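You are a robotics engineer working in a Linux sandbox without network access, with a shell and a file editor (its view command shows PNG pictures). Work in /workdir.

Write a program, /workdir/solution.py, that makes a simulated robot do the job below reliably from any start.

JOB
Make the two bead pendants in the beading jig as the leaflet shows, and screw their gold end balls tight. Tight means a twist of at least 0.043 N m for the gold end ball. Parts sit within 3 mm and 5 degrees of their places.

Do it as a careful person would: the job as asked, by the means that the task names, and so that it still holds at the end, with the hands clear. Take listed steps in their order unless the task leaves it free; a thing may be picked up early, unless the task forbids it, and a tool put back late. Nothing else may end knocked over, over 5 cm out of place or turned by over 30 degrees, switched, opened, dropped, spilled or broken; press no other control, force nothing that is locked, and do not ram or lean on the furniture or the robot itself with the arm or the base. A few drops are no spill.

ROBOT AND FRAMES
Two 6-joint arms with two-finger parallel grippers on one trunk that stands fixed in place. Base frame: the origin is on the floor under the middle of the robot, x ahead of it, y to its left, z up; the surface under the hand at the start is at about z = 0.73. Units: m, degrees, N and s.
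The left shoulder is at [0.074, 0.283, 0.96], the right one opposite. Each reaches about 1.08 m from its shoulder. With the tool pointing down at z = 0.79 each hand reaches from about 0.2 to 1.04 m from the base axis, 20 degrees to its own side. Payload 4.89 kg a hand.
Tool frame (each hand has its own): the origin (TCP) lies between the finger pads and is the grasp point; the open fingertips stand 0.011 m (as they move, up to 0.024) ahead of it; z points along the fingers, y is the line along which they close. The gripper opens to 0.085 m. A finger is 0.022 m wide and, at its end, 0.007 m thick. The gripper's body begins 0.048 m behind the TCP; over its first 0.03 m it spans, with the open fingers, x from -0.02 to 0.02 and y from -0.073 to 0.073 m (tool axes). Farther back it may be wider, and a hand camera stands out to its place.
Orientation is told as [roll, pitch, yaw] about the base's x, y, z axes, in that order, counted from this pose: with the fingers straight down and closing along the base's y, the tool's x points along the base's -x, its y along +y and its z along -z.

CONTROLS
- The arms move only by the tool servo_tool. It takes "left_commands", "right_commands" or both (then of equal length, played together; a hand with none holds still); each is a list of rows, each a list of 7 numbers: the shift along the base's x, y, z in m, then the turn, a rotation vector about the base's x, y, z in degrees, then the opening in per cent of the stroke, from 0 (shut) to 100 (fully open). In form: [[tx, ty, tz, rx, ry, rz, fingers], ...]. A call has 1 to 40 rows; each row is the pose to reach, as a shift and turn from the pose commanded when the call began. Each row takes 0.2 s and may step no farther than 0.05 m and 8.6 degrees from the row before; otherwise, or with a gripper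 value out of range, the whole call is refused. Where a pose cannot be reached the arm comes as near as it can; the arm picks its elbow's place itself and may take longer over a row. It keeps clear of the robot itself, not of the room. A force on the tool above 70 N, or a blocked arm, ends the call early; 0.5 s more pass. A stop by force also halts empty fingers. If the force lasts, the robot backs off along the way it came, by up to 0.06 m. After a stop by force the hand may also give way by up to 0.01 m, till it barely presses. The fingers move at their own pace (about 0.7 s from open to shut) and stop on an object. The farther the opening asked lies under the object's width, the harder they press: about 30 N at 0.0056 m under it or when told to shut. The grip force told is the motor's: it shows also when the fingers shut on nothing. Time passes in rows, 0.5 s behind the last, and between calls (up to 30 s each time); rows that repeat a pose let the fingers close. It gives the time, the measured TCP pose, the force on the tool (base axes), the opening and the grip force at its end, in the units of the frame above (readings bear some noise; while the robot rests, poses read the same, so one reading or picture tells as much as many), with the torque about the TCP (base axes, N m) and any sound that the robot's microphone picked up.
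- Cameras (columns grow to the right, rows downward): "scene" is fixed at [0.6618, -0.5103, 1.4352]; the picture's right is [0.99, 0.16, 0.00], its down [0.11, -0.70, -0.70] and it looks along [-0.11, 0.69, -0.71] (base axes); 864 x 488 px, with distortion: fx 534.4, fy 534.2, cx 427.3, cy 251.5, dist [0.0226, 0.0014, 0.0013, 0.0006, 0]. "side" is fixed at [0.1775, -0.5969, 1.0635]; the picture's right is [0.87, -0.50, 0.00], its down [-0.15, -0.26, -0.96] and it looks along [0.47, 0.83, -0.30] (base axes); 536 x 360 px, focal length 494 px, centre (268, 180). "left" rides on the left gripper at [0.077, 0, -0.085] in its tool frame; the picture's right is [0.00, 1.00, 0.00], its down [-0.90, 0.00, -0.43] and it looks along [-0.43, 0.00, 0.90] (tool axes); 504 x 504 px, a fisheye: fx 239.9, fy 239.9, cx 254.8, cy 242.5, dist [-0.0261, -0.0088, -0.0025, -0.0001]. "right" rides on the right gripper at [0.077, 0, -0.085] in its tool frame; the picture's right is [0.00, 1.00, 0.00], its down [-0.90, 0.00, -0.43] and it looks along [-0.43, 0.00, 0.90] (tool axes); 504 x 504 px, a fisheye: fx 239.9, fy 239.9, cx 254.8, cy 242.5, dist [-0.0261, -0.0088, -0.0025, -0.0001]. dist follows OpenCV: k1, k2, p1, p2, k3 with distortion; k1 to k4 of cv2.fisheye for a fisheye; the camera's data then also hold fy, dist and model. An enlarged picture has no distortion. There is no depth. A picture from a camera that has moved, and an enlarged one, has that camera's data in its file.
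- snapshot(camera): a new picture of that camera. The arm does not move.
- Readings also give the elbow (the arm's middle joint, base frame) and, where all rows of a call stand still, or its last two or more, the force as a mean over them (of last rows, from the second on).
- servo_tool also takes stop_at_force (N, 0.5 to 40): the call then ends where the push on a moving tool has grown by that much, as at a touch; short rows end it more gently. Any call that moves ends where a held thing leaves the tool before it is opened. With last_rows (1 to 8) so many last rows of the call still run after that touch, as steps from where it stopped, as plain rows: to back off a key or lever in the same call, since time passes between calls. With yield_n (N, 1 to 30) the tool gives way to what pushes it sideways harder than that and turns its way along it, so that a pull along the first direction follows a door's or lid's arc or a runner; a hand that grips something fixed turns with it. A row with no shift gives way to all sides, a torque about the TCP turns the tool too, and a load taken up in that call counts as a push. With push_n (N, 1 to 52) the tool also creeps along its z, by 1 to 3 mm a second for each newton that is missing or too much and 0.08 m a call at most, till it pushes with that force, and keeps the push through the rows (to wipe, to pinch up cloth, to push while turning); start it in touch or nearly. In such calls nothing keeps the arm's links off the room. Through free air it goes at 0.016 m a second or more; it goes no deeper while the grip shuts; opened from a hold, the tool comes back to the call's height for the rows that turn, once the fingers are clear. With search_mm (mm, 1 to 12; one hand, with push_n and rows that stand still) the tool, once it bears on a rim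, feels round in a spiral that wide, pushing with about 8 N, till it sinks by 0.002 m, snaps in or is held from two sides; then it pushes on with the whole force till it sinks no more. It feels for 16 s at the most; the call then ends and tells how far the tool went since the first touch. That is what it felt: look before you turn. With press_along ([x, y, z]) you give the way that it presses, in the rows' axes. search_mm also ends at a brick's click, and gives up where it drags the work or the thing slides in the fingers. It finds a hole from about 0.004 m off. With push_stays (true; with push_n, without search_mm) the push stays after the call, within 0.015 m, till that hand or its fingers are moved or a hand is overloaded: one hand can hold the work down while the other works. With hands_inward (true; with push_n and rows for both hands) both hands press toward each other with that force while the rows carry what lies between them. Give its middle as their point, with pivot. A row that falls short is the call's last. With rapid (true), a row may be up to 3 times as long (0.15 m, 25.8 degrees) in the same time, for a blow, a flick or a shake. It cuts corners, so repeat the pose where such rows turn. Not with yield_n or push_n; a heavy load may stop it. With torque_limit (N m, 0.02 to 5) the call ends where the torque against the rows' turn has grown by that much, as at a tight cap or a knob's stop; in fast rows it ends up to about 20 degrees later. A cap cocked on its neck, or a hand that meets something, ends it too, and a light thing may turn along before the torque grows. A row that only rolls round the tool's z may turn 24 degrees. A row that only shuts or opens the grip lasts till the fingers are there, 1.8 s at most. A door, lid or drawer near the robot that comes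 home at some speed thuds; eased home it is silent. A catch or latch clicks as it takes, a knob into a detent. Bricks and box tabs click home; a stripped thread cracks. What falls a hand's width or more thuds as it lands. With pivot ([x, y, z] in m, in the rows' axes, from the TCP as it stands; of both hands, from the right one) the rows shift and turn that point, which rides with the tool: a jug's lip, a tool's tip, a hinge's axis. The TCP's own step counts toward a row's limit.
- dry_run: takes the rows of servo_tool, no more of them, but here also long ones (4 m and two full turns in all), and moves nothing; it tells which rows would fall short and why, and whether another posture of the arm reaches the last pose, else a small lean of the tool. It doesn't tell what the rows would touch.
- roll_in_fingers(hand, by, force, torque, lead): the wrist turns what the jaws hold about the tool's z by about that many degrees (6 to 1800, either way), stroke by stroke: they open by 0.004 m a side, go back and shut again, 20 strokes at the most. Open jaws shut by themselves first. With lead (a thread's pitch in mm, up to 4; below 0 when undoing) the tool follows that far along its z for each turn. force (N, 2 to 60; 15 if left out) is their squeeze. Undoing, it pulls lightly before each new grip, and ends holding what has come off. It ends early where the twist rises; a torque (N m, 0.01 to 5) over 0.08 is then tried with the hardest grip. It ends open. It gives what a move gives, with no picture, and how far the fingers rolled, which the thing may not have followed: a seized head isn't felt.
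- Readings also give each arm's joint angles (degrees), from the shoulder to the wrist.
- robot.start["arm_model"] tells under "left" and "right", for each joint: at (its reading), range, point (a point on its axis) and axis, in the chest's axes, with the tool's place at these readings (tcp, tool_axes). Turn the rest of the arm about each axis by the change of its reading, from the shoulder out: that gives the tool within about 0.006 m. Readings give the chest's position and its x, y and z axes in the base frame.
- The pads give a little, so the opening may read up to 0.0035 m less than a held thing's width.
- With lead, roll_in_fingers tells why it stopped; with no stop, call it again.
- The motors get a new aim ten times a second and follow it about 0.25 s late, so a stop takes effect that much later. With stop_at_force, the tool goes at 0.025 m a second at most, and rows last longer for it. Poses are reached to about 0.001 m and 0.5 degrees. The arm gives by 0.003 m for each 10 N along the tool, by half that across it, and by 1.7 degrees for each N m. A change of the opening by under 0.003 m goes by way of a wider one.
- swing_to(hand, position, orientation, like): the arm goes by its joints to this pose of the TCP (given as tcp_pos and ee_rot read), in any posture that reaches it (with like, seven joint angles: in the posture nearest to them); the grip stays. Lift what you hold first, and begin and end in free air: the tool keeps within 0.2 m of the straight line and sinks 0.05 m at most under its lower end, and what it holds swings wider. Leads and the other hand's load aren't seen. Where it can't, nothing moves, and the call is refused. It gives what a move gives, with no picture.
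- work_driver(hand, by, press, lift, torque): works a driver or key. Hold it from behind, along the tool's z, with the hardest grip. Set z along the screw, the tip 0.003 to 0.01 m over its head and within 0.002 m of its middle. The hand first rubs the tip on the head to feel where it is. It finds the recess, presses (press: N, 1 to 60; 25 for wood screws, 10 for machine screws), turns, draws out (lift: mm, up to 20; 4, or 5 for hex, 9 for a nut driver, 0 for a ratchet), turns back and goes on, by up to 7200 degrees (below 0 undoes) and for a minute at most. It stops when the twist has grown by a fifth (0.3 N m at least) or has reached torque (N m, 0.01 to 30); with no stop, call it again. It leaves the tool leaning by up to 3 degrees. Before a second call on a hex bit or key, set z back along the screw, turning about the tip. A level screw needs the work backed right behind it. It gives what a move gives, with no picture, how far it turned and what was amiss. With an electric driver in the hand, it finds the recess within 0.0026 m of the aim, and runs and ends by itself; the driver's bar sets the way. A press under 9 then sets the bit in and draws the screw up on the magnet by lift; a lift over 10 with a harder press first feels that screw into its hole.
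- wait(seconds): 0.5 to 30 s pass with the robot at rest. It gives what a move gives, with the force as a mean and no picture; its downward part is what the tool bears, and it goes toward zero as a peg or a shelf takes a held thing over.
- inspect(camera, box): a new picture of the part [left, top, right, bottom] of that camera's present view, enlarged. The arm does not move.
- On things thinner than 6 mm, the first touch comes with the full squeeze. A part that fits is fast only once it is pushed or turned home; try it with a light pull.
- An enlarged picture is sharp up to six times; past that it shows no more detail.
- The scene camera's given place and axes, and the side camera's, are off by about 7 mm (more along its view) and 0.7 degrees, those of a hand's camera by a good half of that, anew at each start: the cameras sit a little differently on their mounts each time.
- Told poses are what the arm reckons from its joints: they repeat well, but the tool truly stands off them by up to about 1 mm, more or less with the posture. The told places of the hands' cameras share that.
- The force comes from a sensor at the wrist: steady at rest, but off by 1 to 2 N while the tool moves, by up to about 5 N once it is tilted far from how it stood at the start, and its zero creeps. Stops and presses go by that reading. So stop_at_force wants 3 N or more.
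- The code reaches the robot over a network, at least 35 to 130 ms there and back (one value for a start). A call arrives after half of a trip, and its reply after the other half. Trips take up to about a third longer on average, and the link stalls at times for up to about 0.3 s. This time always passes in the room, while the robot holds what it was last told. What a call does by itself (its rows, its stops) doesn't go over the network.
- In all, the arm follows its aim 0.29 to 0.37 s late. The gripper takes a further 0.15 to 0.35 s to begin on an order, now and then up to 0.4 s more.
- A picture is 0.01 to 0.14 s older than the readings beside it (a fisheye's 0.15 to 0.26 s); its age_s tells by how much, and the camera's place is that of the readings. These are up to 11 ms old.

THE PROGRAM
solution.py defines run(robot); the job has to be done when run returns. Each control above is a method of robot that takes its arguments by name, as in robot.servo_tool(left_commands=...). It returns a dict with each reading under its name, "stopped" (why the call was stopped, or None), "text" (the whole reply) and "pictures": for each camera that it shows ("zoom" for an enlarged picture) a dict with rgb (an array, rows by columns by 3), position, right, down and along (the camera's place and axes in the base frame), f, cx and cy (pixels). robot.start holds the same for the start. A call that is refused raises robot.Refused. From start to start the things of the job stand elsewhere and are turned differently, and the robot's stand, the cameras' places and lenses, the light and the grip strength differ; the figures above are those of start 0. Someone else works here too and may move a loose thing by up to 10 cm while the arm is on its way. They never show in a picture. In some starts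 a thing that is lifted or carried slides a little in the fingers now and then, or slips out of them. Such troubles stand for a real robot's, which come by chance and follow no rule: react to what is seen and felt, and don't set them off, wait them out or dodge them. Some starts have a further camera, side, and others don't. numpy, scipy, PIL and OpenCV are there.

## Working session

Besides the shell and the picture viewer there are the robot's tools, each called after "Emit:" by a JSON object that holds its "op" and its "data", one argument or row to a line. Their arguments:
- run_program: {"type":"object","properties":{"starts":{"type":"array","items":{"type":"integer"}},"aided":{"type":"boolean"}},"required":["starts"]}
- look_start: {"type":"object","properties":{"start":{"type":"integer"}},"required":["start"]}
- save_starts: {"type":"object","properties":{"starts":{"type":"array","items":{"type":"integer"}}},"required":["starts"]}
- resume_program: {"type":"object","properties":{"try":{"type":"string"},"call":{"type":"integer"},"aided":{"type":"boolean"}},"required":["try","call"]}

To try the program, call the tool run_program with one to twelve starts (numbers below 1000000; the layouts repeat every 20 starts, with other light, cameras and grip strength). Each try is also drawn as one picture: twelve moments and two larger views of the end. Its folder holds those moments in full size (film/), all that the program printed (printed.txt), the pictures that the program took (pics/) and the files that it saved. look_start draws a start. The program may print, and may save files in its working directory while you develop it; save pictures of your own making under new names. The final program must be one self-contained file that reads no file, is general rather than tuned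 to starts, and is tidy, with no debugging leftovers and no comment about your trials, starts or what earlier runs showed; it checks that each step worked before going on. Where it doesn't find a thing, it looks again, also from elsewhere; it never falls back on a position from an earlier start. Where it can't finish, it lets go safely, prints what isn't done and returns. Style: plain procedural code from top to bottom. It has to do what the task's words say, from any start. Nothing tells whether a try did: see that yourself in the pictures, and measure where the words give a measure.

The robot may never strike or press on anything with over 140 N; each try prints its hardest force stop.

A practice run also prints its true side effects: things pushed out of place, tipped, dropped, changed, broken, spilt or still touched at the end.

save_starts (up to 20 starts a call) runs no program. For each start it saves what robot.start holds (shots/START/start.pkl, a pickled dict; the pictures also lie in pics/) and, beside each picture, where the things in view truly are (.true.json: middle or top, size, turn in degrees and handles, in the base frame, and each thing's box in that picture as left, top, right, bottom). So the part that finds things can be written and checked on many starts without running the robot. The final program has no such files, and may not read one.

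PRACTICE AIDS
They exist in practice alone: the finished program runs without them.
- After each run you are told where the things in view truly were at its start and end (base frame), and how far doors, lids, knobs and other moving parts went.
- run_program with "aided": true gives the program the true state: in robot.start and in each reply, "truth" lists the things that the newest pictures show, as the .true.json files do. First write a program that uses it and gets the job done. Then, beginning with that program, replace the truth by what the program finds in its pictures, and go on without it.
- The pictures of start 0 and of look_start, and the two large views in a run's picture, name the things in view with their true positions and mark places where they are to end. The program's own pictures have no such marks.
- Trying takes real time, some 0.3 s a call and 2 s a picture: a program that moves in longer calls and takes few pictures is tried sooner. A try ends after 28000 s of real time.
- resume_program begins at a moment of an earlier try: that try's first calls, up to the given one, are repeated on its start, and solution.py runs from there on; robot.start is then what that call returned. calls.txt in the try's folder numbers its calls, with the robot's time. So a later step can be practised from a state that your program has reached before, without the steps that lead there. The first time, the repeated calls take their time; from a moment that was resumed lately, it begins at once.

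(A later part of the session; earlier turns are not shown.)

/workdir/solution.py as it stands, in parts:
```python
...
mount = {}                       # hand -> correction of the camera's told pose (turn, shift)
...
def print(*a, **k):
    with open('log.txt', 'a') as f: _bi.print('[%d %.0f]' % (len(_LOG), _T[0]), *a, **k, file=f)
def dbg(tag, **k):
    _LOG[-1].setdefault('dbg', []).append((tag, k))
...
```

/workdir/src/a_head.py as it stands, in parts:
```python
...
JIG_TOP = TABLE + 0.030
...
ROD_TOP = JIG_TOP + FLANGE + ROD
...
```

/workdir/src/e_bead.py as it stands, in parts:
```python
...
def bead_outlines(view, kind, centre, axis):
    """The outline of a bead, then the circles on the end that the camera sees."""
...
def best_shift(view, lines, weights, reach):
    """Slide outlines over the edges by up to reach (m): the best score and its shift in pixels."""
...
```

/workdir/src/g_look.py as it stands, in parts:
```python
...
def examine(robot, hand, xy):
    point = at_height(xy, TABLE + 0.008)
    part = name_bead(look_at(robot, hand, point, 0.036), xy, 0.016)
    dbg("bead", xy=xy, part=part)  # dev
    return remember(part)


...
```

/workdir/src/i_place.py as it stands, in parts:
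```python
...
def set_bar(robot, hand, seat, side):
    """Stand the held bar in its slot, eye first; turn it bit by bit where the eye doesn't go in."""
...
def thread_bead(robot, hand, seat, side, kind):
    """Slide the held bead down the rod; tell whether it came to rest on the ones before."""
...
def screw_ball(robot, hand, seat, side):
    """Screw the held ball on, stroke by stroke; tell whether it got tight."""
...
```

```bash
cd /workdir && cat src/e_bead.py src/f_bar.py
```

```text
# ---------------------------------------------------------------- finding beads

def patch(offset, radius):
    """A filter that takes the mean over a disc, set off from the middle (in cells)."""
    n = int(radius + np.abs(offset).max())
    rows, columns = np.mgrid[-n:n + 1, -n:n + 1]
    disc = (np.hypot(rows - offset[0], columns - offset[1]) <= radius).astype(np.float32)
    return disc / disc.sum()


def in_view(picture, points):
    """Which points a wide hand picture shows clear of the gripper, and not too much from the side."""
    rays = points - picture["position"]
    rays /= np.linalg.norm(rays, axis=-1, keepdims=True)
    _, down, along = np.moveaxis(rays @ axes_of(picture), -1, 0)
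    return (down < 0.13) & (along > 0.62) & (rays[..., 2] < -0.72)


def spots(picture):
    """Small things that stand out from the table in a wide picture: (strength, x, y), strongest first."""
    cell = 0.0015
    points = at_height(grid(picture["position"][:2] - 0.39, (0.78, 0.78), cell), TABLE + 0.008)
    logs = np.clip(80 * np.log(sample(picture, points)[0] / 12 + 1), 0, 255).astype(np.uint8)
    odd = (logs.astype(np.float32) - cv2.medianBlur(logs, 31)) / 80
    grey = odd.mean(2)
    tint = np.linalg.norm(odd - grey[..., None], axis=2)
    grain = np.abs(grey - cv2.GaussianBlur(grey, (0, 0), 1.5))
    odd = np.minimum(0.7 * np.abs(grey) + 3 * tint + 3 * grain, 0.8)
    around = np.sort([cv2.filter2D(odd, -1, patch(0.021 / cell * way, 0.005 / cell)) for way in ways(12)], axis=0)
    score = cv2.filter2D(odd, -1, patch((0, 0), 0.007 / cell)) - around[-5:-1].mean(0)
    peaks = (score == maximum_filter(score, 15)) & (score > 0.06) & in_view(picture, points)
    return sorted(((float(s), *p[:2]) for s, p in zip(score[peaks], points[peaks])), reverse=True)


def edge_view(picture, point, radius):
    """The enlarged picture redrawn as if aimed at the point, with its edges in sixteen directions."""
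    along = point - picture["position"]
    distance = np.linalg.norm(along)
    down = np.cross(along, picture["right"]) / np.linalg.norm(np.cross(along, picture["right"]))
    pixel = max(0.0002, distance / 1100, radius / 240)
    half = int(radius / pixel)
    view = dict(position=picture["position"], right=np.cross(down, along / distance), down=down, along=along / distance,
                f=distance / pixel, cx=half, cy=half, pixel=pixel)
    rows, columns = np.mgrid[-half:half + 1, -half:half + 1] * pixel
    points = point + rows[..., None] * view["down"] + columns[..., None] * view["right"]
    smooth = cv2.GaussianBlur(picture["rgb"].astype(np.float32), (0, 0), 0.35 * picture["f"] / view["f"] + 0.2)
    view["rgb"] = sample(dict(picture, rgb=smooth), points)[0]
    logs = cv2.GaussianBlur(np.log(view["rgb"] + 15), (0, 0), 1.1)
    logs = 2.5 * logs - 1.5 * logs.mean(2, keepdims=True)                  # colour tells more than shade
    down, right = np.gradient(logs, axis=(0, 1))
    view["edges"] = []
    for c, s in ways(32)[:16].astype(np.float32):
        across = np.linalg.norm(c * right + s * down, axis=2)
        sides = [cv2.warpAffine(across, np.float32([[1, 0, k * c], [0, 1, k * s]]), across.shape) for k in (-3.5, 3.5)]
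        ridge = across - 0.5 * (sides[0] + sides[1] + np.linalg.norm(c * down - s * right, axis=2))
        view["edges"].append(np.tanh(np.maximum(cv2.GaussianBlur(ridge, (0, 0), 0.8), 0) / 0.03))
    return view


def look_at(robot, hand, point, radius):
    return edge_view(enlarge(robot, hand, point, radius), point, radius)


def turned_shape(radii, heights, centre, axis):
    """Points on a turned body with these radii at these heights along its axis."""
    side = np.cross(axis, [1.0, 0.0, 0.0] if abs(axis[0]) < 0.9 else [0.0, 1.0, 0.0])
    side /= np.linalg.norm(side)
    round_ = ways(96) @ [side, np.cross(axis, side)]
    return np.concatenate([centre + r * round_ + h * axis for r, h in zip(radii, heights)])


def outline(view, points):
    """The outline of a convex body: for each of 32 directions, the pixel that lies farthest that way."""
    uv = project(view, points)
    return uv[(uv @ ways(32).T).argmax(0)]


def bead_outlines(view, kind, centre, axis):
    """The outline of a bead, then the circles on the end that the camera sees."""
    radius, height, rounding, circles, _ = BEADS[kind]
    s = np.sin(np.linspace(-np.pi / 2, np.pi / 2, 11))
    lines = [outline(view, turned_shape(radius * np.sqrt(1 - rounding * s * s), s * height / 2, centre, axis))]
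    facing = np.dot(view["position"] - centre, axis) / np.linalg.norm(view["position"] - centre)
    if abs(facing) > 0.25:
        end = [np.sign(facing) * (height / 2 - 0.0003)]
        lines += [outline(view, turned_shape([r], end, centre, axis)) for r in circles]
    return lines


def best_shift(view, lines, weights, reach):
    """Slide outlines over the edges by up to reach (m): the best score and its shift in pixels."""
    n = int(reach / view["pixel"])
    total = sum(w * cv2.getRectSubPix(view["edges"][i % 16], (2 * n + 1, 2 * n + 1), tuple(uv))
                for line, weight in zip(lines, weights) for i, (uv, w) in enumerate(zip(line, weight)) if w)
    total = cv2.GaussianBlur(total / np.sum(weights[:len(lines)]), (0, 0), 0.6)
    row, column = np.unravel_index(total.argmax(), total.shape)
    return float(total[row, column]), np.array([column - n, row - n], float)


def match_bead(view, kind, centre, reach, axis=UP):
    """Fit a bead of that kind near the centre, at the centre's height: (score, centre)."""
    for reach in (reach, 0.0016):
        score, shift = best_shift(view, bead_outlines(view, kind, centre, axis), [np.ones(32), np.full(32, 0.8), np.full(32, 0.6)], reach)
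        centre = on_plane(view, project(view, centre) + shift, centre[2])
    return score, centre


def bead_colour(view, kind, centre, axis=UP):
    """Hue and saturation of the fitted bead, its brightness against the ground and that of its hole against it."""
    lines = bead_outlines(view, kind, centre, axis)
    middle = lines[0].mean(0)

    def median_in(line, hole=None):
        mask = cv2.fillPoly(np.zeros(view["rgb"].shape[:2], np.uint8), [np.int32(line)], 1)
        if hole is not None:
            cv2.fillPoly(mask, [np.int32(hole)], 0)
        return np.median(view["rgb"][mask > 0], axis=0) + 1 if mask.any() else np.ones(3)

    body = median_in(middle + 0.85 * (lines[0] - middle), lines[1] if len(lines) > 1 else None)
    ground = median_in(middle + 1.8 * (lines[0] - middle), middle + 1.2 * (lines[0] - middle))
    top = outline(view, turned_shape([0.0018], [BEADS[kind][1] / 2], centre, axis))
    hue, saturation, _ = cv2.cvtColor(np.float32([[body]]), cv2.COLOR_RGB2HSV)[0, 0]
    return hue, saturation, body.max() / ground.max(), median_in(top).max() / body.max()


def colour_fits(kind, hue, saturation, brightness, hole):
    pale = saturation < (0.5 if 15 < hue < 75 else 0.28)         # warm light tints what has no colour
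    if kind == "black":
        return brightness < 0.65 and pale
    if kind in ("silver", "cream"):
        return brightness > 0.65 and pale and hole < 0.8
    low, high = BEADS[kind][4]
    shut = hole > 0.7 and brightness > 0.6 if kind == "gold" else hole < 0.75
    return (hue - low) % 360 < high - low and saturation > 0.3 and shut


def name_bead(view, xy, reach):
    """The bead that stands near that place in an enlarged picture, or None."""
    found = []
    for kind in BEADS:
        score, centre = match_bead(view, kind, at_height(xy, TABLE + BEADS[kind][1] / 2), reach)
        hole = bead_outlines(view, kind, centre, UP)[1:2]
        clear = score > (0.44 if kind in ("black", "teal") else 0.55 if hole else 0.62)   # glossy flanks mirror the table
        if (clear and colour_fits(kind, *bead_colour(view, kind, centre))
                and (not hole or best_shift(view, hole, [np.ones(32)], 0.0004)[0] > 0.33)):
            found.append(dict(kind=kind, centre=centre, axis=UP, score=score))
    return max(found, key=lambda part: part["score"], default=None)


# ---------------------------------------------------------------- finding pendant bars

def flange_spots(picture):
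    """Colourless discs on wood in a wide picture: (strength, x, y), strongest first."""
    cell = 0.0015
    points = at_height(grid(picture["position"][:2] - 0.39, (0.78, 0.78), cell), BLOCK_TOP + FLANGE)
    colours = sample(picture, points)[0] + 10
    warmth = np.log(colours[..., 0] / colours[..., 2])
    tint = np.log(colours.max(2) / colours.min(2))
    around = np.sort([cv2.filter2D(warmth, -1, patch(0.014 / cell * way, 0.003 / cell)) for way in ways(12)], axis=0)
    score = around[2] - cv2.filter2D(tint, -1, patch((0, 0), 0.0065 / cell))
    peaks = (score == maximum_filter(score, 15)) & (score > 0.15) & in_view(picture, points)
    return sorted(((float(s), *p[:2]) for s, p in zip(score[peaks], points[peaks])), reverse=True)


def match_flange(view, centre, reach):
    """Fit the upper face of a bar's flange near the centre, at the centre's height: (score, centre)."""
    for reach in (reach, 0.0016):
        lines = [outline(view, turned_shape([FLANGE_RADIUS - 0.0002], [0], centre, UP))]
        score, shift = best_shift(view, lines, [np.ones(32)], reach)
        centre = on_plane(view, project(view, centre) + shift, centre[2])
    return score, centre


def edge_along(view, start, end):
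    """How clearly the picture shows an edge from one point to another."""
    a, b = project(view, [start, end])
    direction = int(round(np.arctan2(b[0] - a[0], a[1] - b[1]) / np.pi * 16)) % 16
    return map_coordinates(view["edges"][direction], np.linspace(a, b, 30).T[::-1], order=1).mean()


def match_block(view, flange):
    """Fit the findings block's top, given a flange over one of its holes: (score, (x, y, yaw))."""
    corners = np.array([[1, 1], [1, -1], [-1, -1], [-1, 1], [1, 1]]) * BLOCK_SIZE / 2
    view = dict(view, edges=[cv2.GaussianBlur(maximum_filter(e, 5), (0, 0), 1.5) for e in view["edges"]])
    best = (0.0, None)
    for yaw in np.arange(-180, 180, 0.5):
        middle = flange[:2] + flat(yaw) @ [0, BLOCK_HOLE]
        rim = at_height(middle + corners @ flat(yaw).T, BLOCK_TOP)
        score = np.mean([edge_along(view, a, b) for a, b in zip(rim, rim[1:])])
        if score > best[0]:
            best = (score, np.r_[middle, (yaw + 90) % 180 - 90])
    return best


def name_bar(robot, hand, xy):
    """The bar that stands in the findings block near that place, or None. Its eye lies along the block."""
    point = at_height(xy, BLOCK_TOP + FLANGE)
    view = look_at(robot, hand, point, 0.085)
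    score, centre = match_flange(view, point, 0.012)
    wood, pose = match_block(view, centre)
    dbg("bar", xy=xy); print("name_bar", xy, score, centre, wood, pose)  # dev
    if score < 0.6 or wood < 0.5:
        return None
    block[:] = pose
    return dict(kind="bar", centre=centre, axis=UP, yaw=pose[2], score=score)
```

```bash
cd /workdir && cat src/g_look.py src/h_pick.py
```

```text
# ---------------------------------------------------------------- looking for parts

def remember(part):
    if part:
        loose[:] = [other for other in loose if apart(other["centre"], part["centre"]) > 0.01] + [part]
    return part


def forget(part):
    loose[:] = [other for other in loose if other is not part]


def examine(robot, hand, xy):
    point = at_height(xy, TABLE + 0.008)
    part = name_bead(look_at(robot, hand, point, 0.036), xy, 0.016)
    dbg("bead", xy=xy, part=part)  # dev
    return remember(part)


def look_near(robot, hand, place, radius, bars=0, depth=10):
    """From where the hand is, examine the so many likeliest spots near the place that hold no known part."""
    picture = snapshot(robot, hand)
    dbg("survey")  # dev
    eye = picture["position"]
    hidden = [eye[:2] + (slot_of(hand, side) - eye[:2]) * (eye[2] - TABLE - 0.008) / (eye[2] - z)
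              for side in pendant for z in np.arange(JIG_TOP, ROD_TOP + 0.01, 0.005)]      # the table behind the pendants

    def unknown(xy):
        return (outside(jig[hand], JIG_BASE, xy) > 0.004 and apart(xy, place) < radius
                and (abs(xy[1] - jig[hand][1]) < 0.33 or apart(xy, place) < 0.13)
                and all(apart(xy, other) > 0.016 for other in hidden + [part["centre"] for part in loose]))

    if bars:
        for _, *xy in [s for s in flange_spots(picture) if unknown(s[1:])][:depth // 2]:
            if sum(part["kind"] == "bar" for part in loose) < bars:
                remember(name_bar(robot, hand, xy))
    for strength, *xy in [s for s in spots(picture) if unknown(s[1:])
                          and not (block and outside(block, BLOCK_SIZE, s[1:]) < 0.004)][:depth]:
        if strength > 2.5 / depth and unknown(xy):
            part = examine(robot, hand, xy)
            if part: print("  spot", round(strength, 2), part["kind"], part["centre"], round(part["score"], 2))  # dev


def look_around(robot, place, bars=0, depth=10):
    """Look over the table from high above that place."""
    hand = take_turn(robot, "right" if place[1] < jig["left"][1] - 0.25 and "right" in jig else "left")
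    go(robot, hand, at_height(within_reach(hand, place), SURVEY), opening=STROKE)
    look_near(robot, hand, place, 0.5, bars, depth)


def park(robot, hand):
    if apart(aim[hand][0], PARK[hand]) > 0.01:
        go(robot, hand, at_height(PARK[hand], SURVEY + 0.04), opening=STROKE, over=SURVEY)


def take_turn(robot, hand):
    """Make room for this hand."""
    park(robot, HANDS[hand == "left"])
    return hand


def hand_for(xy):
    left, right = (apart(xy, SHOULDER[hand]) for hand in HANDS)
    return "right" if left > max(REACH, right) and "right" in jig else "left"


def search(robot, kinds, least=0):
    """Look over the table, ever more closely and from at least so many places, till all these parts are known."""
    def missing():
        return [k for k in kinds if sum(part["kind"] == k for part in loose) < kinds.count(k)]

    views = [(0.03, 0.16), (0.03, -0.14), (-0.11, -0.14), (-0.11, 0.16),
             (-0.04, 0.27), (-0.2, 0.2), (-0.2, -0.05), (-0.2, -0.3), (0.0, -0.3), (0.06, 0.0), (0.08, 0.3)]
    for n, view in enumerate(views):
        if n >= least and not missing():
            return
        look_around(robot, jig["left"][:2] + view, kinds.count("bar") * ("bar" in missing()), 10 if n < 4 else 24)


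def stand_over(robot, kind):
    """Bring a hand above a loose part of that kind and make sure that it is still there: (hand, part)."""
    for _ in range(6):
        search(robot, [kind])
        part = max((p for p in loose if p["kind"] == kind), key=lambda p: p["score"], default=None)
        if part is None:
            break
        xy = part["centre"][:2]
        hand = take_turn(robot, hand_for(xy))
        yaw = part["yaw"] if kind == "bar" else free_yaw(hand, part)
        go(robot, hand, at_height(xy, TRAVEL), (0, 0, yaw), opening_for(kind))
        forget(part)
        part = remember(name_bar(robot, hand, xy)) if kind == "bar" else examine(robot, hand, xy)
        if part and part["kind"] == kind:
            return hand, part
        print("NOT THERE", kind, xy, part)  # dev
        look_again(robot, kind, xy)
    raise RuntimeError("no %s was found" % called(kind))


def look_again(robot, kind, xy):
    """A part was not where it had been: find out what now stands around that place."""
    if kind == "bar":
        block.clear()
        loose[:] = [part for part in loose if part["kind"] != "bar"]
    look_around(robot, xy, 2 * (kind == "bar"))


def called(kind):
    return {"bar": "pendant bar", "gold": "gold end ball"}.get(kind, kind + " bead")


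# ---------------------------------------------------------------- picking up

def opening_for(kind):
    return 0.016 if kind == "bar" else 2 * BEADS[kind][0] + 0.012


def holds(hand, kind):
    width = 0.004 if kind == "bar" else 2 * BEADS[kind][0]
    return max(width - 0.0035, 0.0015) < gap(hand) < width + 0.002


def obstacles(hand, part):
    """What stands around the part, as rows of x, y, radius and top."""
    rows = [(*p["centre"][:2], 0.002, BLOCK_TOP + FLANGE + ROD) if p["kind"] == "bar" else
            (*p["centre"][:2], BEADS[p["kind"]][0], TABLE + 0.02) for p in loose if p is not part]
    for side, parts in pendant.items():
        rows += [(*slot_of(hand, side), 0.012, ROD_TOP - 0.01)]
        rows += [(*slot_of(hand, side), 0.007, ROD_TOP + 0.009 * ("gold" in parts))]
    for pose, size, top in [(jig[hand], JIG_BASE, TABLE + 0.012), (jig[hand], JIG_SIZE, JIG_TOP),
                            (block, BLOCK_SIZE, BLOCK_TOP)]:
        if len(pose):
            rim = ways(120) / np.abs(ways(120)).max(1, keepdims=True) * size / 2
            rows += [(*xy, 0.0, top) for xy in rim @ flat(pose[2]).T + pose[:2]]
    return np.array(rows)


def clearance(things, place, angles, opening):
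    """How far the gripper, with its TCP at the place, stays from the things."""
    boxes = [(0.0, 0.012, opening / 2 + 0.014, -TIP),        # middle x, half x, half y, begins so far behind the TCP
             (0.0, 0.020, opening / 2 + 0.034, 0.014), (0.0, 0.020, 0.070, 0.040),
             (0.070, 0.031, 0.016, 0.084), (-0.044, 0.014, 0.018, 0.080), (0.0, 0.039, 0.039, 0.096)]
    least = 1.0
    for share in np.linspace(0, 1, 8):
        points = np.c_[things[:, :2], TABLE + share * (things[:, 3] - TABLE)]
        x, y, z = ((points - place) @ tool_axes(angles)).T
        for middle, half_x, half_y, behind in boxes:
            beside = np.hypot(np.maximum(np.abs(x - middle) - half_x, 0), np.maximum(np.abs(y) - half_y, 0))
            least = min(least, np.maximum(beside - things[:, 2], 2 * (z + behind)).min())
    return least


def free_yaw(hand, part):
    """The least turn of the gripper that leaves it room to grasp the bead."""
    things, place = obstacles(hand, part), at_height(part["centre"], BEAD_GRIP)
    return max(range(-100, 101, 10), key=lambda yaw: min(
        clearance(things, place, (0, 0, yaw), opening_for(part["kind"])), 0.008) - abs(yaw) * 2e-5)


def pick_up(robot, hand, part):
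    """Grasp the part under the hand and lift it: (where it sits in the tool, the part as last seen), or None."""
    kind = part["kind"]
    if kind == "bar":
        place = at_height(part["centre"], BAR_GRIP)
        go(robot, hand, at_height(place, BAR_GRIP + 0.045), (0, 0, part["yaw"]), over=BAR_GRIP + 0.045)
    else:
        look_near(robot, hand, part["centre"], 0.07)
        place = at_height(part["centre"], BEAD_GRIP)
        move(robot, hand, at_height(place, TRAVEL), angles=(0, 0, free_yaw(hand, part)))
        print("  yaw", aim[hand][1][2], "room", clearance(obstacles(hand, part), place, aim[hand][1], aim[hand][2]))  # dev
        blocked = lower(robot, hand, at_height(place, BEAD_GRIP + 0.04))
        forget(part)
        seen = examine(robot, hand, place)
        if blocked or not seen or seen["kind"] != kind or apart(seen["centre"], place) > 0.004:
            print("LOW LOOK FAILED", blocked, seen)  # dev
            return None
        print("  low look", (seen["centre"] - part["centre"]) * 1000, seen["score"])  # dev
        part, place = seen, at_height(seen["centre"], BEAD_GRIP)
        move(robot, hand, at_height(place, BEAD_GRIP + 0.025))
    forget(part)
    if lower(robot, hand, place) and tcp(hand)[2] > place[2] + 0.002:
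        print("BLOCKED", tcp(hand))  # dev
        return None
    grip(robot, hand, 0)
    if not holds(hand, kind):
        print("EMPTY", gap(hand))  # dev
        grip(robot, hand, opening_for(kind))
        return None
    seat = in_tool(hand, part["centre"]) * [1, 0, 1]
    look_in_hand(robot, hand, kind, seat)  # dev
    move(robot, hand, aim[hand][0] + 0.02 * UP, step=0.008)
    return seat, part


def look_in_hand(robot, hand, kind, seat):
    """Where the held part is now, in the tool frame; None if it isn't seen."""
    point = in_room(hand, seat)
    view = look_at(robot, hand, point, 0.022)
    score, centre = match_flange(view, point, 0.008) if kind == "bar" else match_bead(view, kind, point, 0.006)
    dbg("held", kind=kind, seat=seat); print("  in hand", kind, round(score, 2), (in_tool(hand, centre) - seat) * 1000, "seat", seat * 1000, "gap", gap(hand), true_in_hand(robot, hand))  # dev
    return in_tool(hand, centre) if score > 0.3 else None
```

```bash
cd /workdir && cat src/i_place.py src/z_run.py devwrap.py
```

```text
# ---------------------------------------------------------------- putting in place

def carry(robot, hand, kind, seat, point, yaw, over=TRAVEL):
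    """Bring the held part to the point; give its seat in the tool as seen there, or None if it has slid or gone."""
    angles = (0, 0, yaw)
    if not holds(hand, kind) or go(robot, hand, point - tool_axes(angles) @ seat, angles, over=over):
        print("LOST", kind, gap(hand), tcp(hand))  # dev
        return None
    seen = look_in_hand(robot, hand, kind, seat)
    if seen is None or any(np.abs(seen - seat)[:2] > [0.0014, 0.003]) or not holds(hand, kind):
        print("SLID", kind, seen)  # dev
        return None
    return np.array([(seen[0] + seat[0]) / 2, *seen[1:]])    # one view can't tell a slide across the fingers from one along them


def put_down(robot, hand, seat, part):
    """Set what the hand holds back where it stood."""
    kind = part["kind"]
    angles = (0, 0, part["yaw"] if kind == "bar" else free_yaw(hand, part))
    place = part["centre"] - tool_axes(angles) @ seat
    go(robot, hand, place + 0.06 * UP, angles, over=BAR_TRAVEL if kind == "bar" else TRAVEL)
    lower(robot, hand, place - 0.001 * UP, step=0.003)
    let_go(robot, hand, kind)
    remember(part)


def let_go(robot, hand, kind):
    grip(robot, hand, opening_for(kind))
    move(robot, hand, at_height(aim[hand][0], max(TRAVEL, aim[hand][0][2])), rest=1)


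def set_bar(robot, hand, seat, side):
    """Stand the held bar in its slot, eye first; turn it bit by bit where the eye doesn't go in."""
    home = at_height(slot_of(hand, side), JIG_TOP + FLANGE)
    if carry(robot, hand, "bar", seat, home + 0.055 * UP, jig[hand][2], BAR_TRAVEL) is None:
        return False
    if lower(robot, hand, aim[hand][0] - (0.049 - EYE) * UP):
        return False
    turns = [way * turn for turn in range(7, 92, 7) for way in (-1, 1)]
    for dx, turn in [(0, 0)] + [(0, turn) for turn in turns[:10]] + [(0.0012, 0), (-0.0012, 0)] + [(0, turn) for turn in turns[10:]]:
        yaw = jig[hand][2] + turn
        now = carry(robot, hand, "bar", seat, home + (EYE + 0.006) * UP, yaw, 0)
        if now is None:
            return False
        place = home - tool_axes((0, 0, yaw)) @ (now + [dx, 0, 0])
        move(robot, hand, place + (EYE + 0.003) * UP)
        lower(robot, hand, place - 0.003 * UP, step=0.002)
        print("  bar stop", turn, (tcp(hand) - place) * 1000, reading[hand + "_contact_force"])  # dev
        if tcp(hand)[2] < place[2] + 0.004:
            let_go(robot, hand, "bar")
            return True
        move(robot, hand, place + (EYE + 0.006) * UP)
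    return False


def over_rod(robot, hand, kind, seat, side, nudge=(0, 0)):
    """Hold the bead just above the rod's tip: the TCP's place at which its underside is level with the tip."""
    tip = at_height(slot_of(hand, side), ROD_TOP + BEADS[kind][1] / 2)
    now = carry(robot, hand, kind, seat, tip + 0.010 * UP, jig[hand][2])
    if now is None:
        return None
    place = tip - tool_axes((0, 0, jig[hand][2])) @ (now + [*nudge, 0])
    move(robot, hand, place + 0.004 * UP)
    return place


def home_of(hand, side, kind):
    """Where the next part of that pendant belongs: a bead's middle, or the upper face of a bar's flange."""
    if kind == "gold":
        return at_height(slot_of(hand, side), ROD_TOP + 0.002)
    below = sum(BEADS[k][1] for k in pendant.get(side, [])[1:])
    return at_height(slot_of(hand, side), JIG_TOP + FLANGE + (0 if kind == "bar" else below + BEADS[kind][1] / 2))


def thread_bead(robot, hand, seat, side, kind):
    """Slide the held bead down the rod; tell whether it came to rest on the ones before."""
    fall = ROD_TOP + BEADS[kind][1] / 2 - home_of(hand, side, kind)[2]
    for nudge in [(0, 0), (0, 0), (0.0015, 0), (-0.0015, 0), (0, 0.0015), (0, -0.0015)]:
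        place = over_rod(robot, hand, kind, seat, side, nudge)
        if place is None:
            return False
        rest = place - fall * UP
        if lower(robot, hand, place - min(0.008, fall - 0.002) * UP, step=0.002):
            print("MISSED", (tcp(hand) - place) * 1000, reading[hand + "_contact_force"])  # dev
            continue
        if not lower(robot, hand, rest + 0.002 * UP, force=8):
            lower(robot, hand, rest - 0.003 * UP, 0.0015, 4)
        print("  bead stop", (tcp(hand) - rest) * 1000, reading[hand + "_contact_force"], gap(hand))  # dev
        rested = holds(hand, kind) and abs(tcp(hand)[2] - rest[2]) < 0.003
        let_go(robot, hand, kind)
        return rested
    return False


def twist(robot, hand):
    """The torque against tightening that the wrist feels at rest."""
    return np.mean([note(robot.wait(seconds=0.5))[hand + "_torque"][2] for _ in range(4)])


def wind(robot, hand, axis, seat, by, sink=0.0, step=22, **options):
    """Turn the grip about the upright axis through that place, sinking on the way."""
    start, yaw = aim[hand][0][2], aim[hand][1][2]
    poses = []
    for share in np.linspace(0, 1, int(abs(by) / step) + 2)[1:]:
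        angles = (0, 0, yaw + share * by)
        poses.append((at_height(axis - (tool_axes(angles) @ seat)[:2], start - share * sink), angles, aim[hand][2]))
    return play(robot, hand, poses, **options)


def tighten(robot, hand, axis, seat, zero):
    """Turn on in small steps, feeling the twist after each; tell whether the ball got tight."""
    for step in range(40):
        wind(robot, hand, axis, seat, -3)
        felt = twist(robot, hand) - zero
        print("    more", round(felt, 3), reading[hand + "_ee_rot"], reading[hand + "_contact_force"])  # dev
        if felt >= TIGHT:
            return True
        if step >= 14 and felt < 0.025:
            break
    return False


def screw_ball(robot, hand, seat, side):
    """Screw the held ball on, stroke by stroke; tell whether it got tight."""
    swing = 310
    axis = slot_of(hand, side)
    place = over_rod(robot, hand, "gold", seat, side)
    if place is None or not lower(robot, hand, place - 0.005 * UP, step=0.001, force=4) or not holds(hand, "gold"):
        print("NO TOUCH")  # dev
        return False
    first = aim[hand][1][2] + reading[hand + "_joint angles"][-1] + swing / 2      # strokes lie within the wrist's range
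    seat = at_height(axis - place[:2], 0) @ tool_axes(aim[hand][1])
    print("  ball touch", (tcp(hand) - place) * 1000, reading[hand + "_contact_force"], first, seat * 1000)  # dev
    wind(robot, hand, axis, seat, first - aim[hand][1][2], 0.001)
    turns, seated, tight, zero = 0.0, False, False, 0.0
    for _ in range(14):
        if seated:
            seated, tight = False, tighten(robot, hand, axis, seat, zero)
        else:
            seated = wind(robot, hand, axis, seat, -swing, LEAD * swing / 360, 10, torque_limit=0.05)
        turns += (first - aim[hand][1][2]) / 360
        print("  stroke", round(turns, 2), reading[hand + "_torque"], tcp(hand), reading[hand + "_contact_force"], gap(hand))  # dev
        if tight:
            break
        grip(robot, hand, opening_for("gold") - 0.004)
        seat = seat * [0, 1, 0]
        wind(robot, hand, axis, seat, first - aim[hand][1][2])
        zero = twist(robot, hand) if seated else 0.0
        grip(robot, hand, 0)
        if not holds(hand, "gold"):
            print("BALL GONE")  # dev
            break
    let_go(robot, hand, "gold")
    return tight and turns > 4


def in_place(robot, hand, side, kind, felt):
    """Look whether the part sits on its pendant; a faint match will do where the hand felt it go home."""
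    home = home_of(hand, side, kind)
    if not felt:
        go(robot, hand, at_height(home, TRAVEL), (0, 0, jig[hand][2]), opening_for(kind))
    view = look_at(robot, hand, home, 0.03)
    score, centre = match_flange(view, home, 0.002) if kind == "bar" else match_bead(view, kind, home, 0.002)
    dbg("placed", kind=kind, home=home); print("  in place", kind, felt, score, (centre - home) * 1000)  # dev
    return score > (0.25 if felt else 0.36) and apart(centre, home) < (0.004 if felt else 0.002)


def add_part(robot, side, kind):
    """Fetch a part and put it in its place; begin anew if it slides in the fingers or gets away."""
    for _ in range(8):
        hand, part = stand_over(robot, kind)
        held = pick_up(robot, hand, part)
        if held is None:
            look_again(robot, kind, part["centre"])
            continue
        seat, part = held
        if kind == "bar":
            felt = set_bar(robot, hand, seat, side)
        elif kind == "gold":
            felt = screw_ball(robot, hand, seat, side)
        else:
            felt = thread_bead(robot, hand, seat, side, kind)
        where = tcp(hand)
        if holds(hand, kind):
            put_down(robot, hand, seat, part)
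        elif not in_place(robot, hand, side, kind, felt):
            look_around(robot, where, 2 * (kind == "bar"))
            print("TRUTH", [(t["name"], t["centre"], t["tilt"]) for t in robot.truth if kind in t["name"]])  # dev
        elif kind == "gold" and not felt:
            raise RuntimeError("the gold end ball would not get tight")
        else:
            pendant.setdefault(side, []).append(kind)
            return
    raise RuntimeError("the %s could not be put in place" % called(kind))


# ---------------------------------------------------------------- the job

def run(robot):
    note(robot.start)
    for memory in (jig, block, loose, pendant):
        memory.clear()
    for hand in HANDS:
        aim[hand] = [tcp(hand), np.array(reading[hand + "_ee_rot"], float), gap(hand)]
        picture, axes = robot.start["pictures"][hand], tool_axes(reading[hand + "_ee_rot"])
        lens[hand] = dict(picture, position=in_tool(hand, picture["position"]),
                          **{k: picture[k] @ axes for k in ("right", "down", "along")})
        mount[hand] = np.zeros(6)  # dev
    steps = list(STEPS)
    try:
        for hand in HANDS:
            calibrate(robot, take_turn(robot, hand))
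            if not jig:
                raise RuntimeError("the beading jig was not found")
        search(robot, [kind for _, kind in steps], least=4)
        while steps:
            print("STEP", steps[0])  # dev
            add_part(robot, *steps[0])
            steps.pop(0)
        print("Both pendants are made and their end balls are tight.")
    except (RuntimeError, robot.Refused) as trouble:
        print("Stopped: %s. Not done: %s." % (trouble, ", ".join("%s (%s)" % (called(k), s) for s, k in steps)))
    for hand in HANDS:
        park(robot, hand)


# ---- development only
import pickle as _pk, builtins as _bi, traceback as _tb, time as _time
np.set_printoptions(precision=4, suppress=True, linewidth=200)
_LOG = []
_T = [0.0]
def print(*a, **k):
    with open('log.txt', 'a') as f: _bi.print('[%d %.0f]' % (len(_LOG), _T[0]), *a, **k, file=f)
def dbg(tag, **k):
    _LOG[-1].setdefault('dbg', []).append((tag, k))
class _Wrap:
    def __init__(s, r): s.truth = []; s._r = r; s.start = r.start; s.Refused = r.Refused
    def __getattr__(s, name):
        def call(**kw):
            r = getattr(s._r, name)(**kw)
            _T[0] = r.get('time_s', _T[0])
            if r.get('truth') is not None: s.truth = r['truth']
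            _LOG.append(dict(name=name, kw=kw, reading=dict(reading), lens={h: l['position'] for h, l in lens.items()}, mount={h: m.copy() for h, m in mount.items()},
                             reply={k: v for k, v in r.items() if k != 'pictures'},
                             cams={c: {k: v for k, v in p.items() if k != 'rgb'} for c, p in r.get('pictures', {}).items()}))
            odd = [x for x in r.get('text', '').split('\n') if x and not x.startswith(('left', 'right', 'chest', 'time_s', 'head')) and name in ('servo_tool', 'wait')]
            if odd:
                h = 'left' if 'left_commands' in kw else 'right'
                print('   *', h, r.get(h + '_tcp_pos'), r.get(h + '_finger_gap'), r.get(h + '_contact_force'), ' | '.join(x[:110] for x in odd))
            return r
        return call
_run = run
def run(robot):
    try: _run(_Wrap(robot))
    except Exception: print(_tb.format_exc()); _bi.print(_tb.format_exc()[-600:])
    finally: _pk.dump(_LOG, open('calls.pkl', 'wb'))
def true_in_hand(robot, hand):
    T = getattr(robot, 'truth', None)
    if not T: return ''
    T = [t for t in T if t['name'][-4:] in ('bead', 'ball', ' bar')]
    if not T: return ''
    t = min(T, key=lambda t: np.linalg.norm(t['centre'] - in_room(hand, np.array([0, 0, 0.02]))))
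    return 'TRUE %s %s tilt %s yaw %s' % (t['name'][:6], np.round(in_tool(hand, np.array(t['centre'])) * 1000, 1), t.get('tilt'), t.get('yaw'))
```

```bash
cd /workdir && python3 - <<'E'
import re
def sub(f,a,b):
    s=open(f).read(); assert s.count(a)==1,(f,a,s.count(a)); open(f,'w').write(s.replace(a,b))
sub('src/g_look.py','''            part = examine(robot, hand, xy)
            if part: print("  spot", round(strength, 2), part["kind"], part["centre"], round(part["score"], 2))  # dev
''','''            examine(robot, hand, xy)
''')
sub('src/g_look.py','''    dbg("bead", xy=xy, part=part)  # dev
''','''    dbg("bead", xy=xy, part=part); part and print("  seen", part["kind"], part["centre"], round(part["score"], 2))  # dev
''')
sub('src/z_run.py','''        mount[hand] = np.zeros(6)  # dev
''','''        mount[hand] = np.zeros(6)
''')
sub('src/d_jig.py','''    mount[hand] = np.zeros(6)
''','')
sub('src/i_place.py','''    for dx, turn in [(0, 0)] + [(0, turn) for turn in turns[:10]] + [(0.0012, 0), (-0.0012, 0)] + [(0, turn) for turn in turns[10:]]:
''','''    tries = [(0, turn) for turn in [0] + turns]
    for dx, turn in tries[:11] + [(0.0012, 0), (-0.0012, 0)] + tries[11:]:
''')
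sub('src/i_place.py','''    turns = [way * turn for turn in range(7, 92, 7) for way in (-1, 1)]
    tries = [(0, turn) for turn in [0] + turns]
''','''    tries = [(0, 0)] + [(0, way * turn) for turn in range(7, 92, 7) for way in (-1, 1)]
''')
sub('src/i_place.py','''    return np.array([(seen[0] + seat[0]) / 2, *seen[1:]])    # one view can't tell a slide across the fingers from one along them
''','''    seen[0] = (seen[0] + seat[0]) / 2        # one view can't tell a slide across the fingers from one along them
    return seen
''')
sub('src/i_place.py','''        if kind == "bar":
            felt = set_bar(robot, hand, seat, side)
        elif kind == "gold":
            felt = screw_ball(robot, hand, seat, side)
        else:
            felt = thread_bead(robot, hand, seat, side, kind)
''','''        try:
            if kind == "bar":
                felt = set_bar(robot, hand, seat, side)
            elif kind == "gold":
                felt = screw_ball(robot, hand, seat, side)
            else:
                felt = thread_bead(robot, hand, seat, side, kind)
        except robot.Refused:
            felt = False
''')
sub('src/e_bead.py','''    for reach in (reach, 0.0016):
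        score, shift = best_shift(view, bead_outlines(view, kind, centre, axis), [np.ones(32), np.full(32, 0.8), np.full(32, 0.6)], reach)
''','''    for reach in (reach, 0.0016):
        score, shift = best_shift(view, bead_outlines(view, kind, centre, axis), reach)
''')
sub('src/e_bead.py','''def best_shift(view, lines, weights, reach):
    """Slide outlines over the edges by up to reach (m): the best score and its shift in pixels."""
    n = int(reach / view["pixel"])
    total = sum(w * cv2.getRectSubPix(view["edges"][i % 16], (2 * n + 1, 2 * n + 1), tuple(uv))
                for line, weight in zip(lines, weights) for i, (uv, w) in enumerate(zip(line, weight)) if w)
    total = cv2.GaussianBlur(total / np.sum(weights[:len(lines)]), (0, 0), 0.6)
''','''def best_shift(view, lines, reach):
    """Slide outlines over the edges by up to reach (m): the best score and its shift in pixels."""
    n = int(reach / view["pixel"])
    weights = [1.0, 0.8, 0.6][:len(lines)]
    total = sum(weight * cv2.getRectSubPix(view["edges"][i % 16], (2 * n + 1, 2 * n + 1), tuple(uv))
                for line, weight in zip(lines, weights) for i, uv in enumerate(line))
    total = cv2.GaussianBlur(total / (32 * sum(weights)), (0, 0), 0.6)
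''')
sub('src/e_bead.py','best_shift(view, hole, [np.ones(32)], 0.0004)','best_shift(view, hole, 0.0004)')
sub('src/f_bar.py','best_shift(view, lines, [np.ones(32)], reach)','best_shift(view, lines, reach)')
E
cat > final.sh <<'E'
#!/bin/bash
# final build: no development lines
cd /workdir; cat src/[a-y]_*.py src/z_run.py | grep -v '# dev$' > solution.py; python3 -m py_compile solution.py && awk 'length>120{print FILENAME": "FNR": "length}' solution.py; python3 -m pyflakes solution.py 2>/dev/null; wc -l solution.py; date
E
chmod +x final.sh; ./final.sh; grep -n "dbg\|truth\|print" solution.py; ls; ls -d */ ; df -h . | tail -1
```

```text
solution.py: 503: 122
solution.py: 590: 122
solution.py: 883: 121
973 solution.py
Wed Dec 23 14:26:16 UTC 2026
969:        print("Both pendants are made and their end balls are tight.")
971:        print("Stopped: %s. Not done: %s." % (trouble, ", ".join("%s (%s)" % (called(k), s) for s, k in steps)))
__pycache__
build.sh
devlib.py
devrun.py
devwrap.py
ev1.py
ev2.py
ev3.py
ev4.py
ev5.py
exp.py
exp2.py
final.sh
fit1.py
fit2.py
fit3.py
lib.py
montage.py
pics
runs
shots
sl.py
solution.py
src
st.py
start0
sv.py
t.py
tmp
__pycache__/
pics/
runs/
shots/
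src/
start0/
tmp/
/dev/vda        252G  3.4G   78G   5% /
```

```bash
cd /workdir && python3 - <<'E'
def sub(f,a,b):
    s=open(f).read(); assert s.count(a)==1,(f,a,s.count(a)); open(f,'w').write(s.replace(a,b))
sub('src/e_bead.py','''        clear = score > (0.44 if kind in ("black", "teal") else 0.55 if hole else 0.62)   # glossy flanks mirror the table
''','''        glossy = kind in ("black", "teal")       # their flanks mirror the table
        clear = score > (0.44 if glossy else 0.55 if hole else 0.62)
''')
sub('src/g_look.py','''              for side in pendant for z in np.arange(JIG_TOP, ROD_TOP + 0.01, 0.005)]      # the table behind the pendants
''','''              for side in pendant for z in np.arange(JIG_TOP, ROD_TOP + 0.01, 0.005)]    # behind the pendants
''')
sub('src/i_place.py','''      # strokes lie within the wrist's range''','''    # keeps the wrist in its range''')
E
./final.sh
```

```text
974 solution.py
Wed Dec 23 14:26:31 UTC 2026
```

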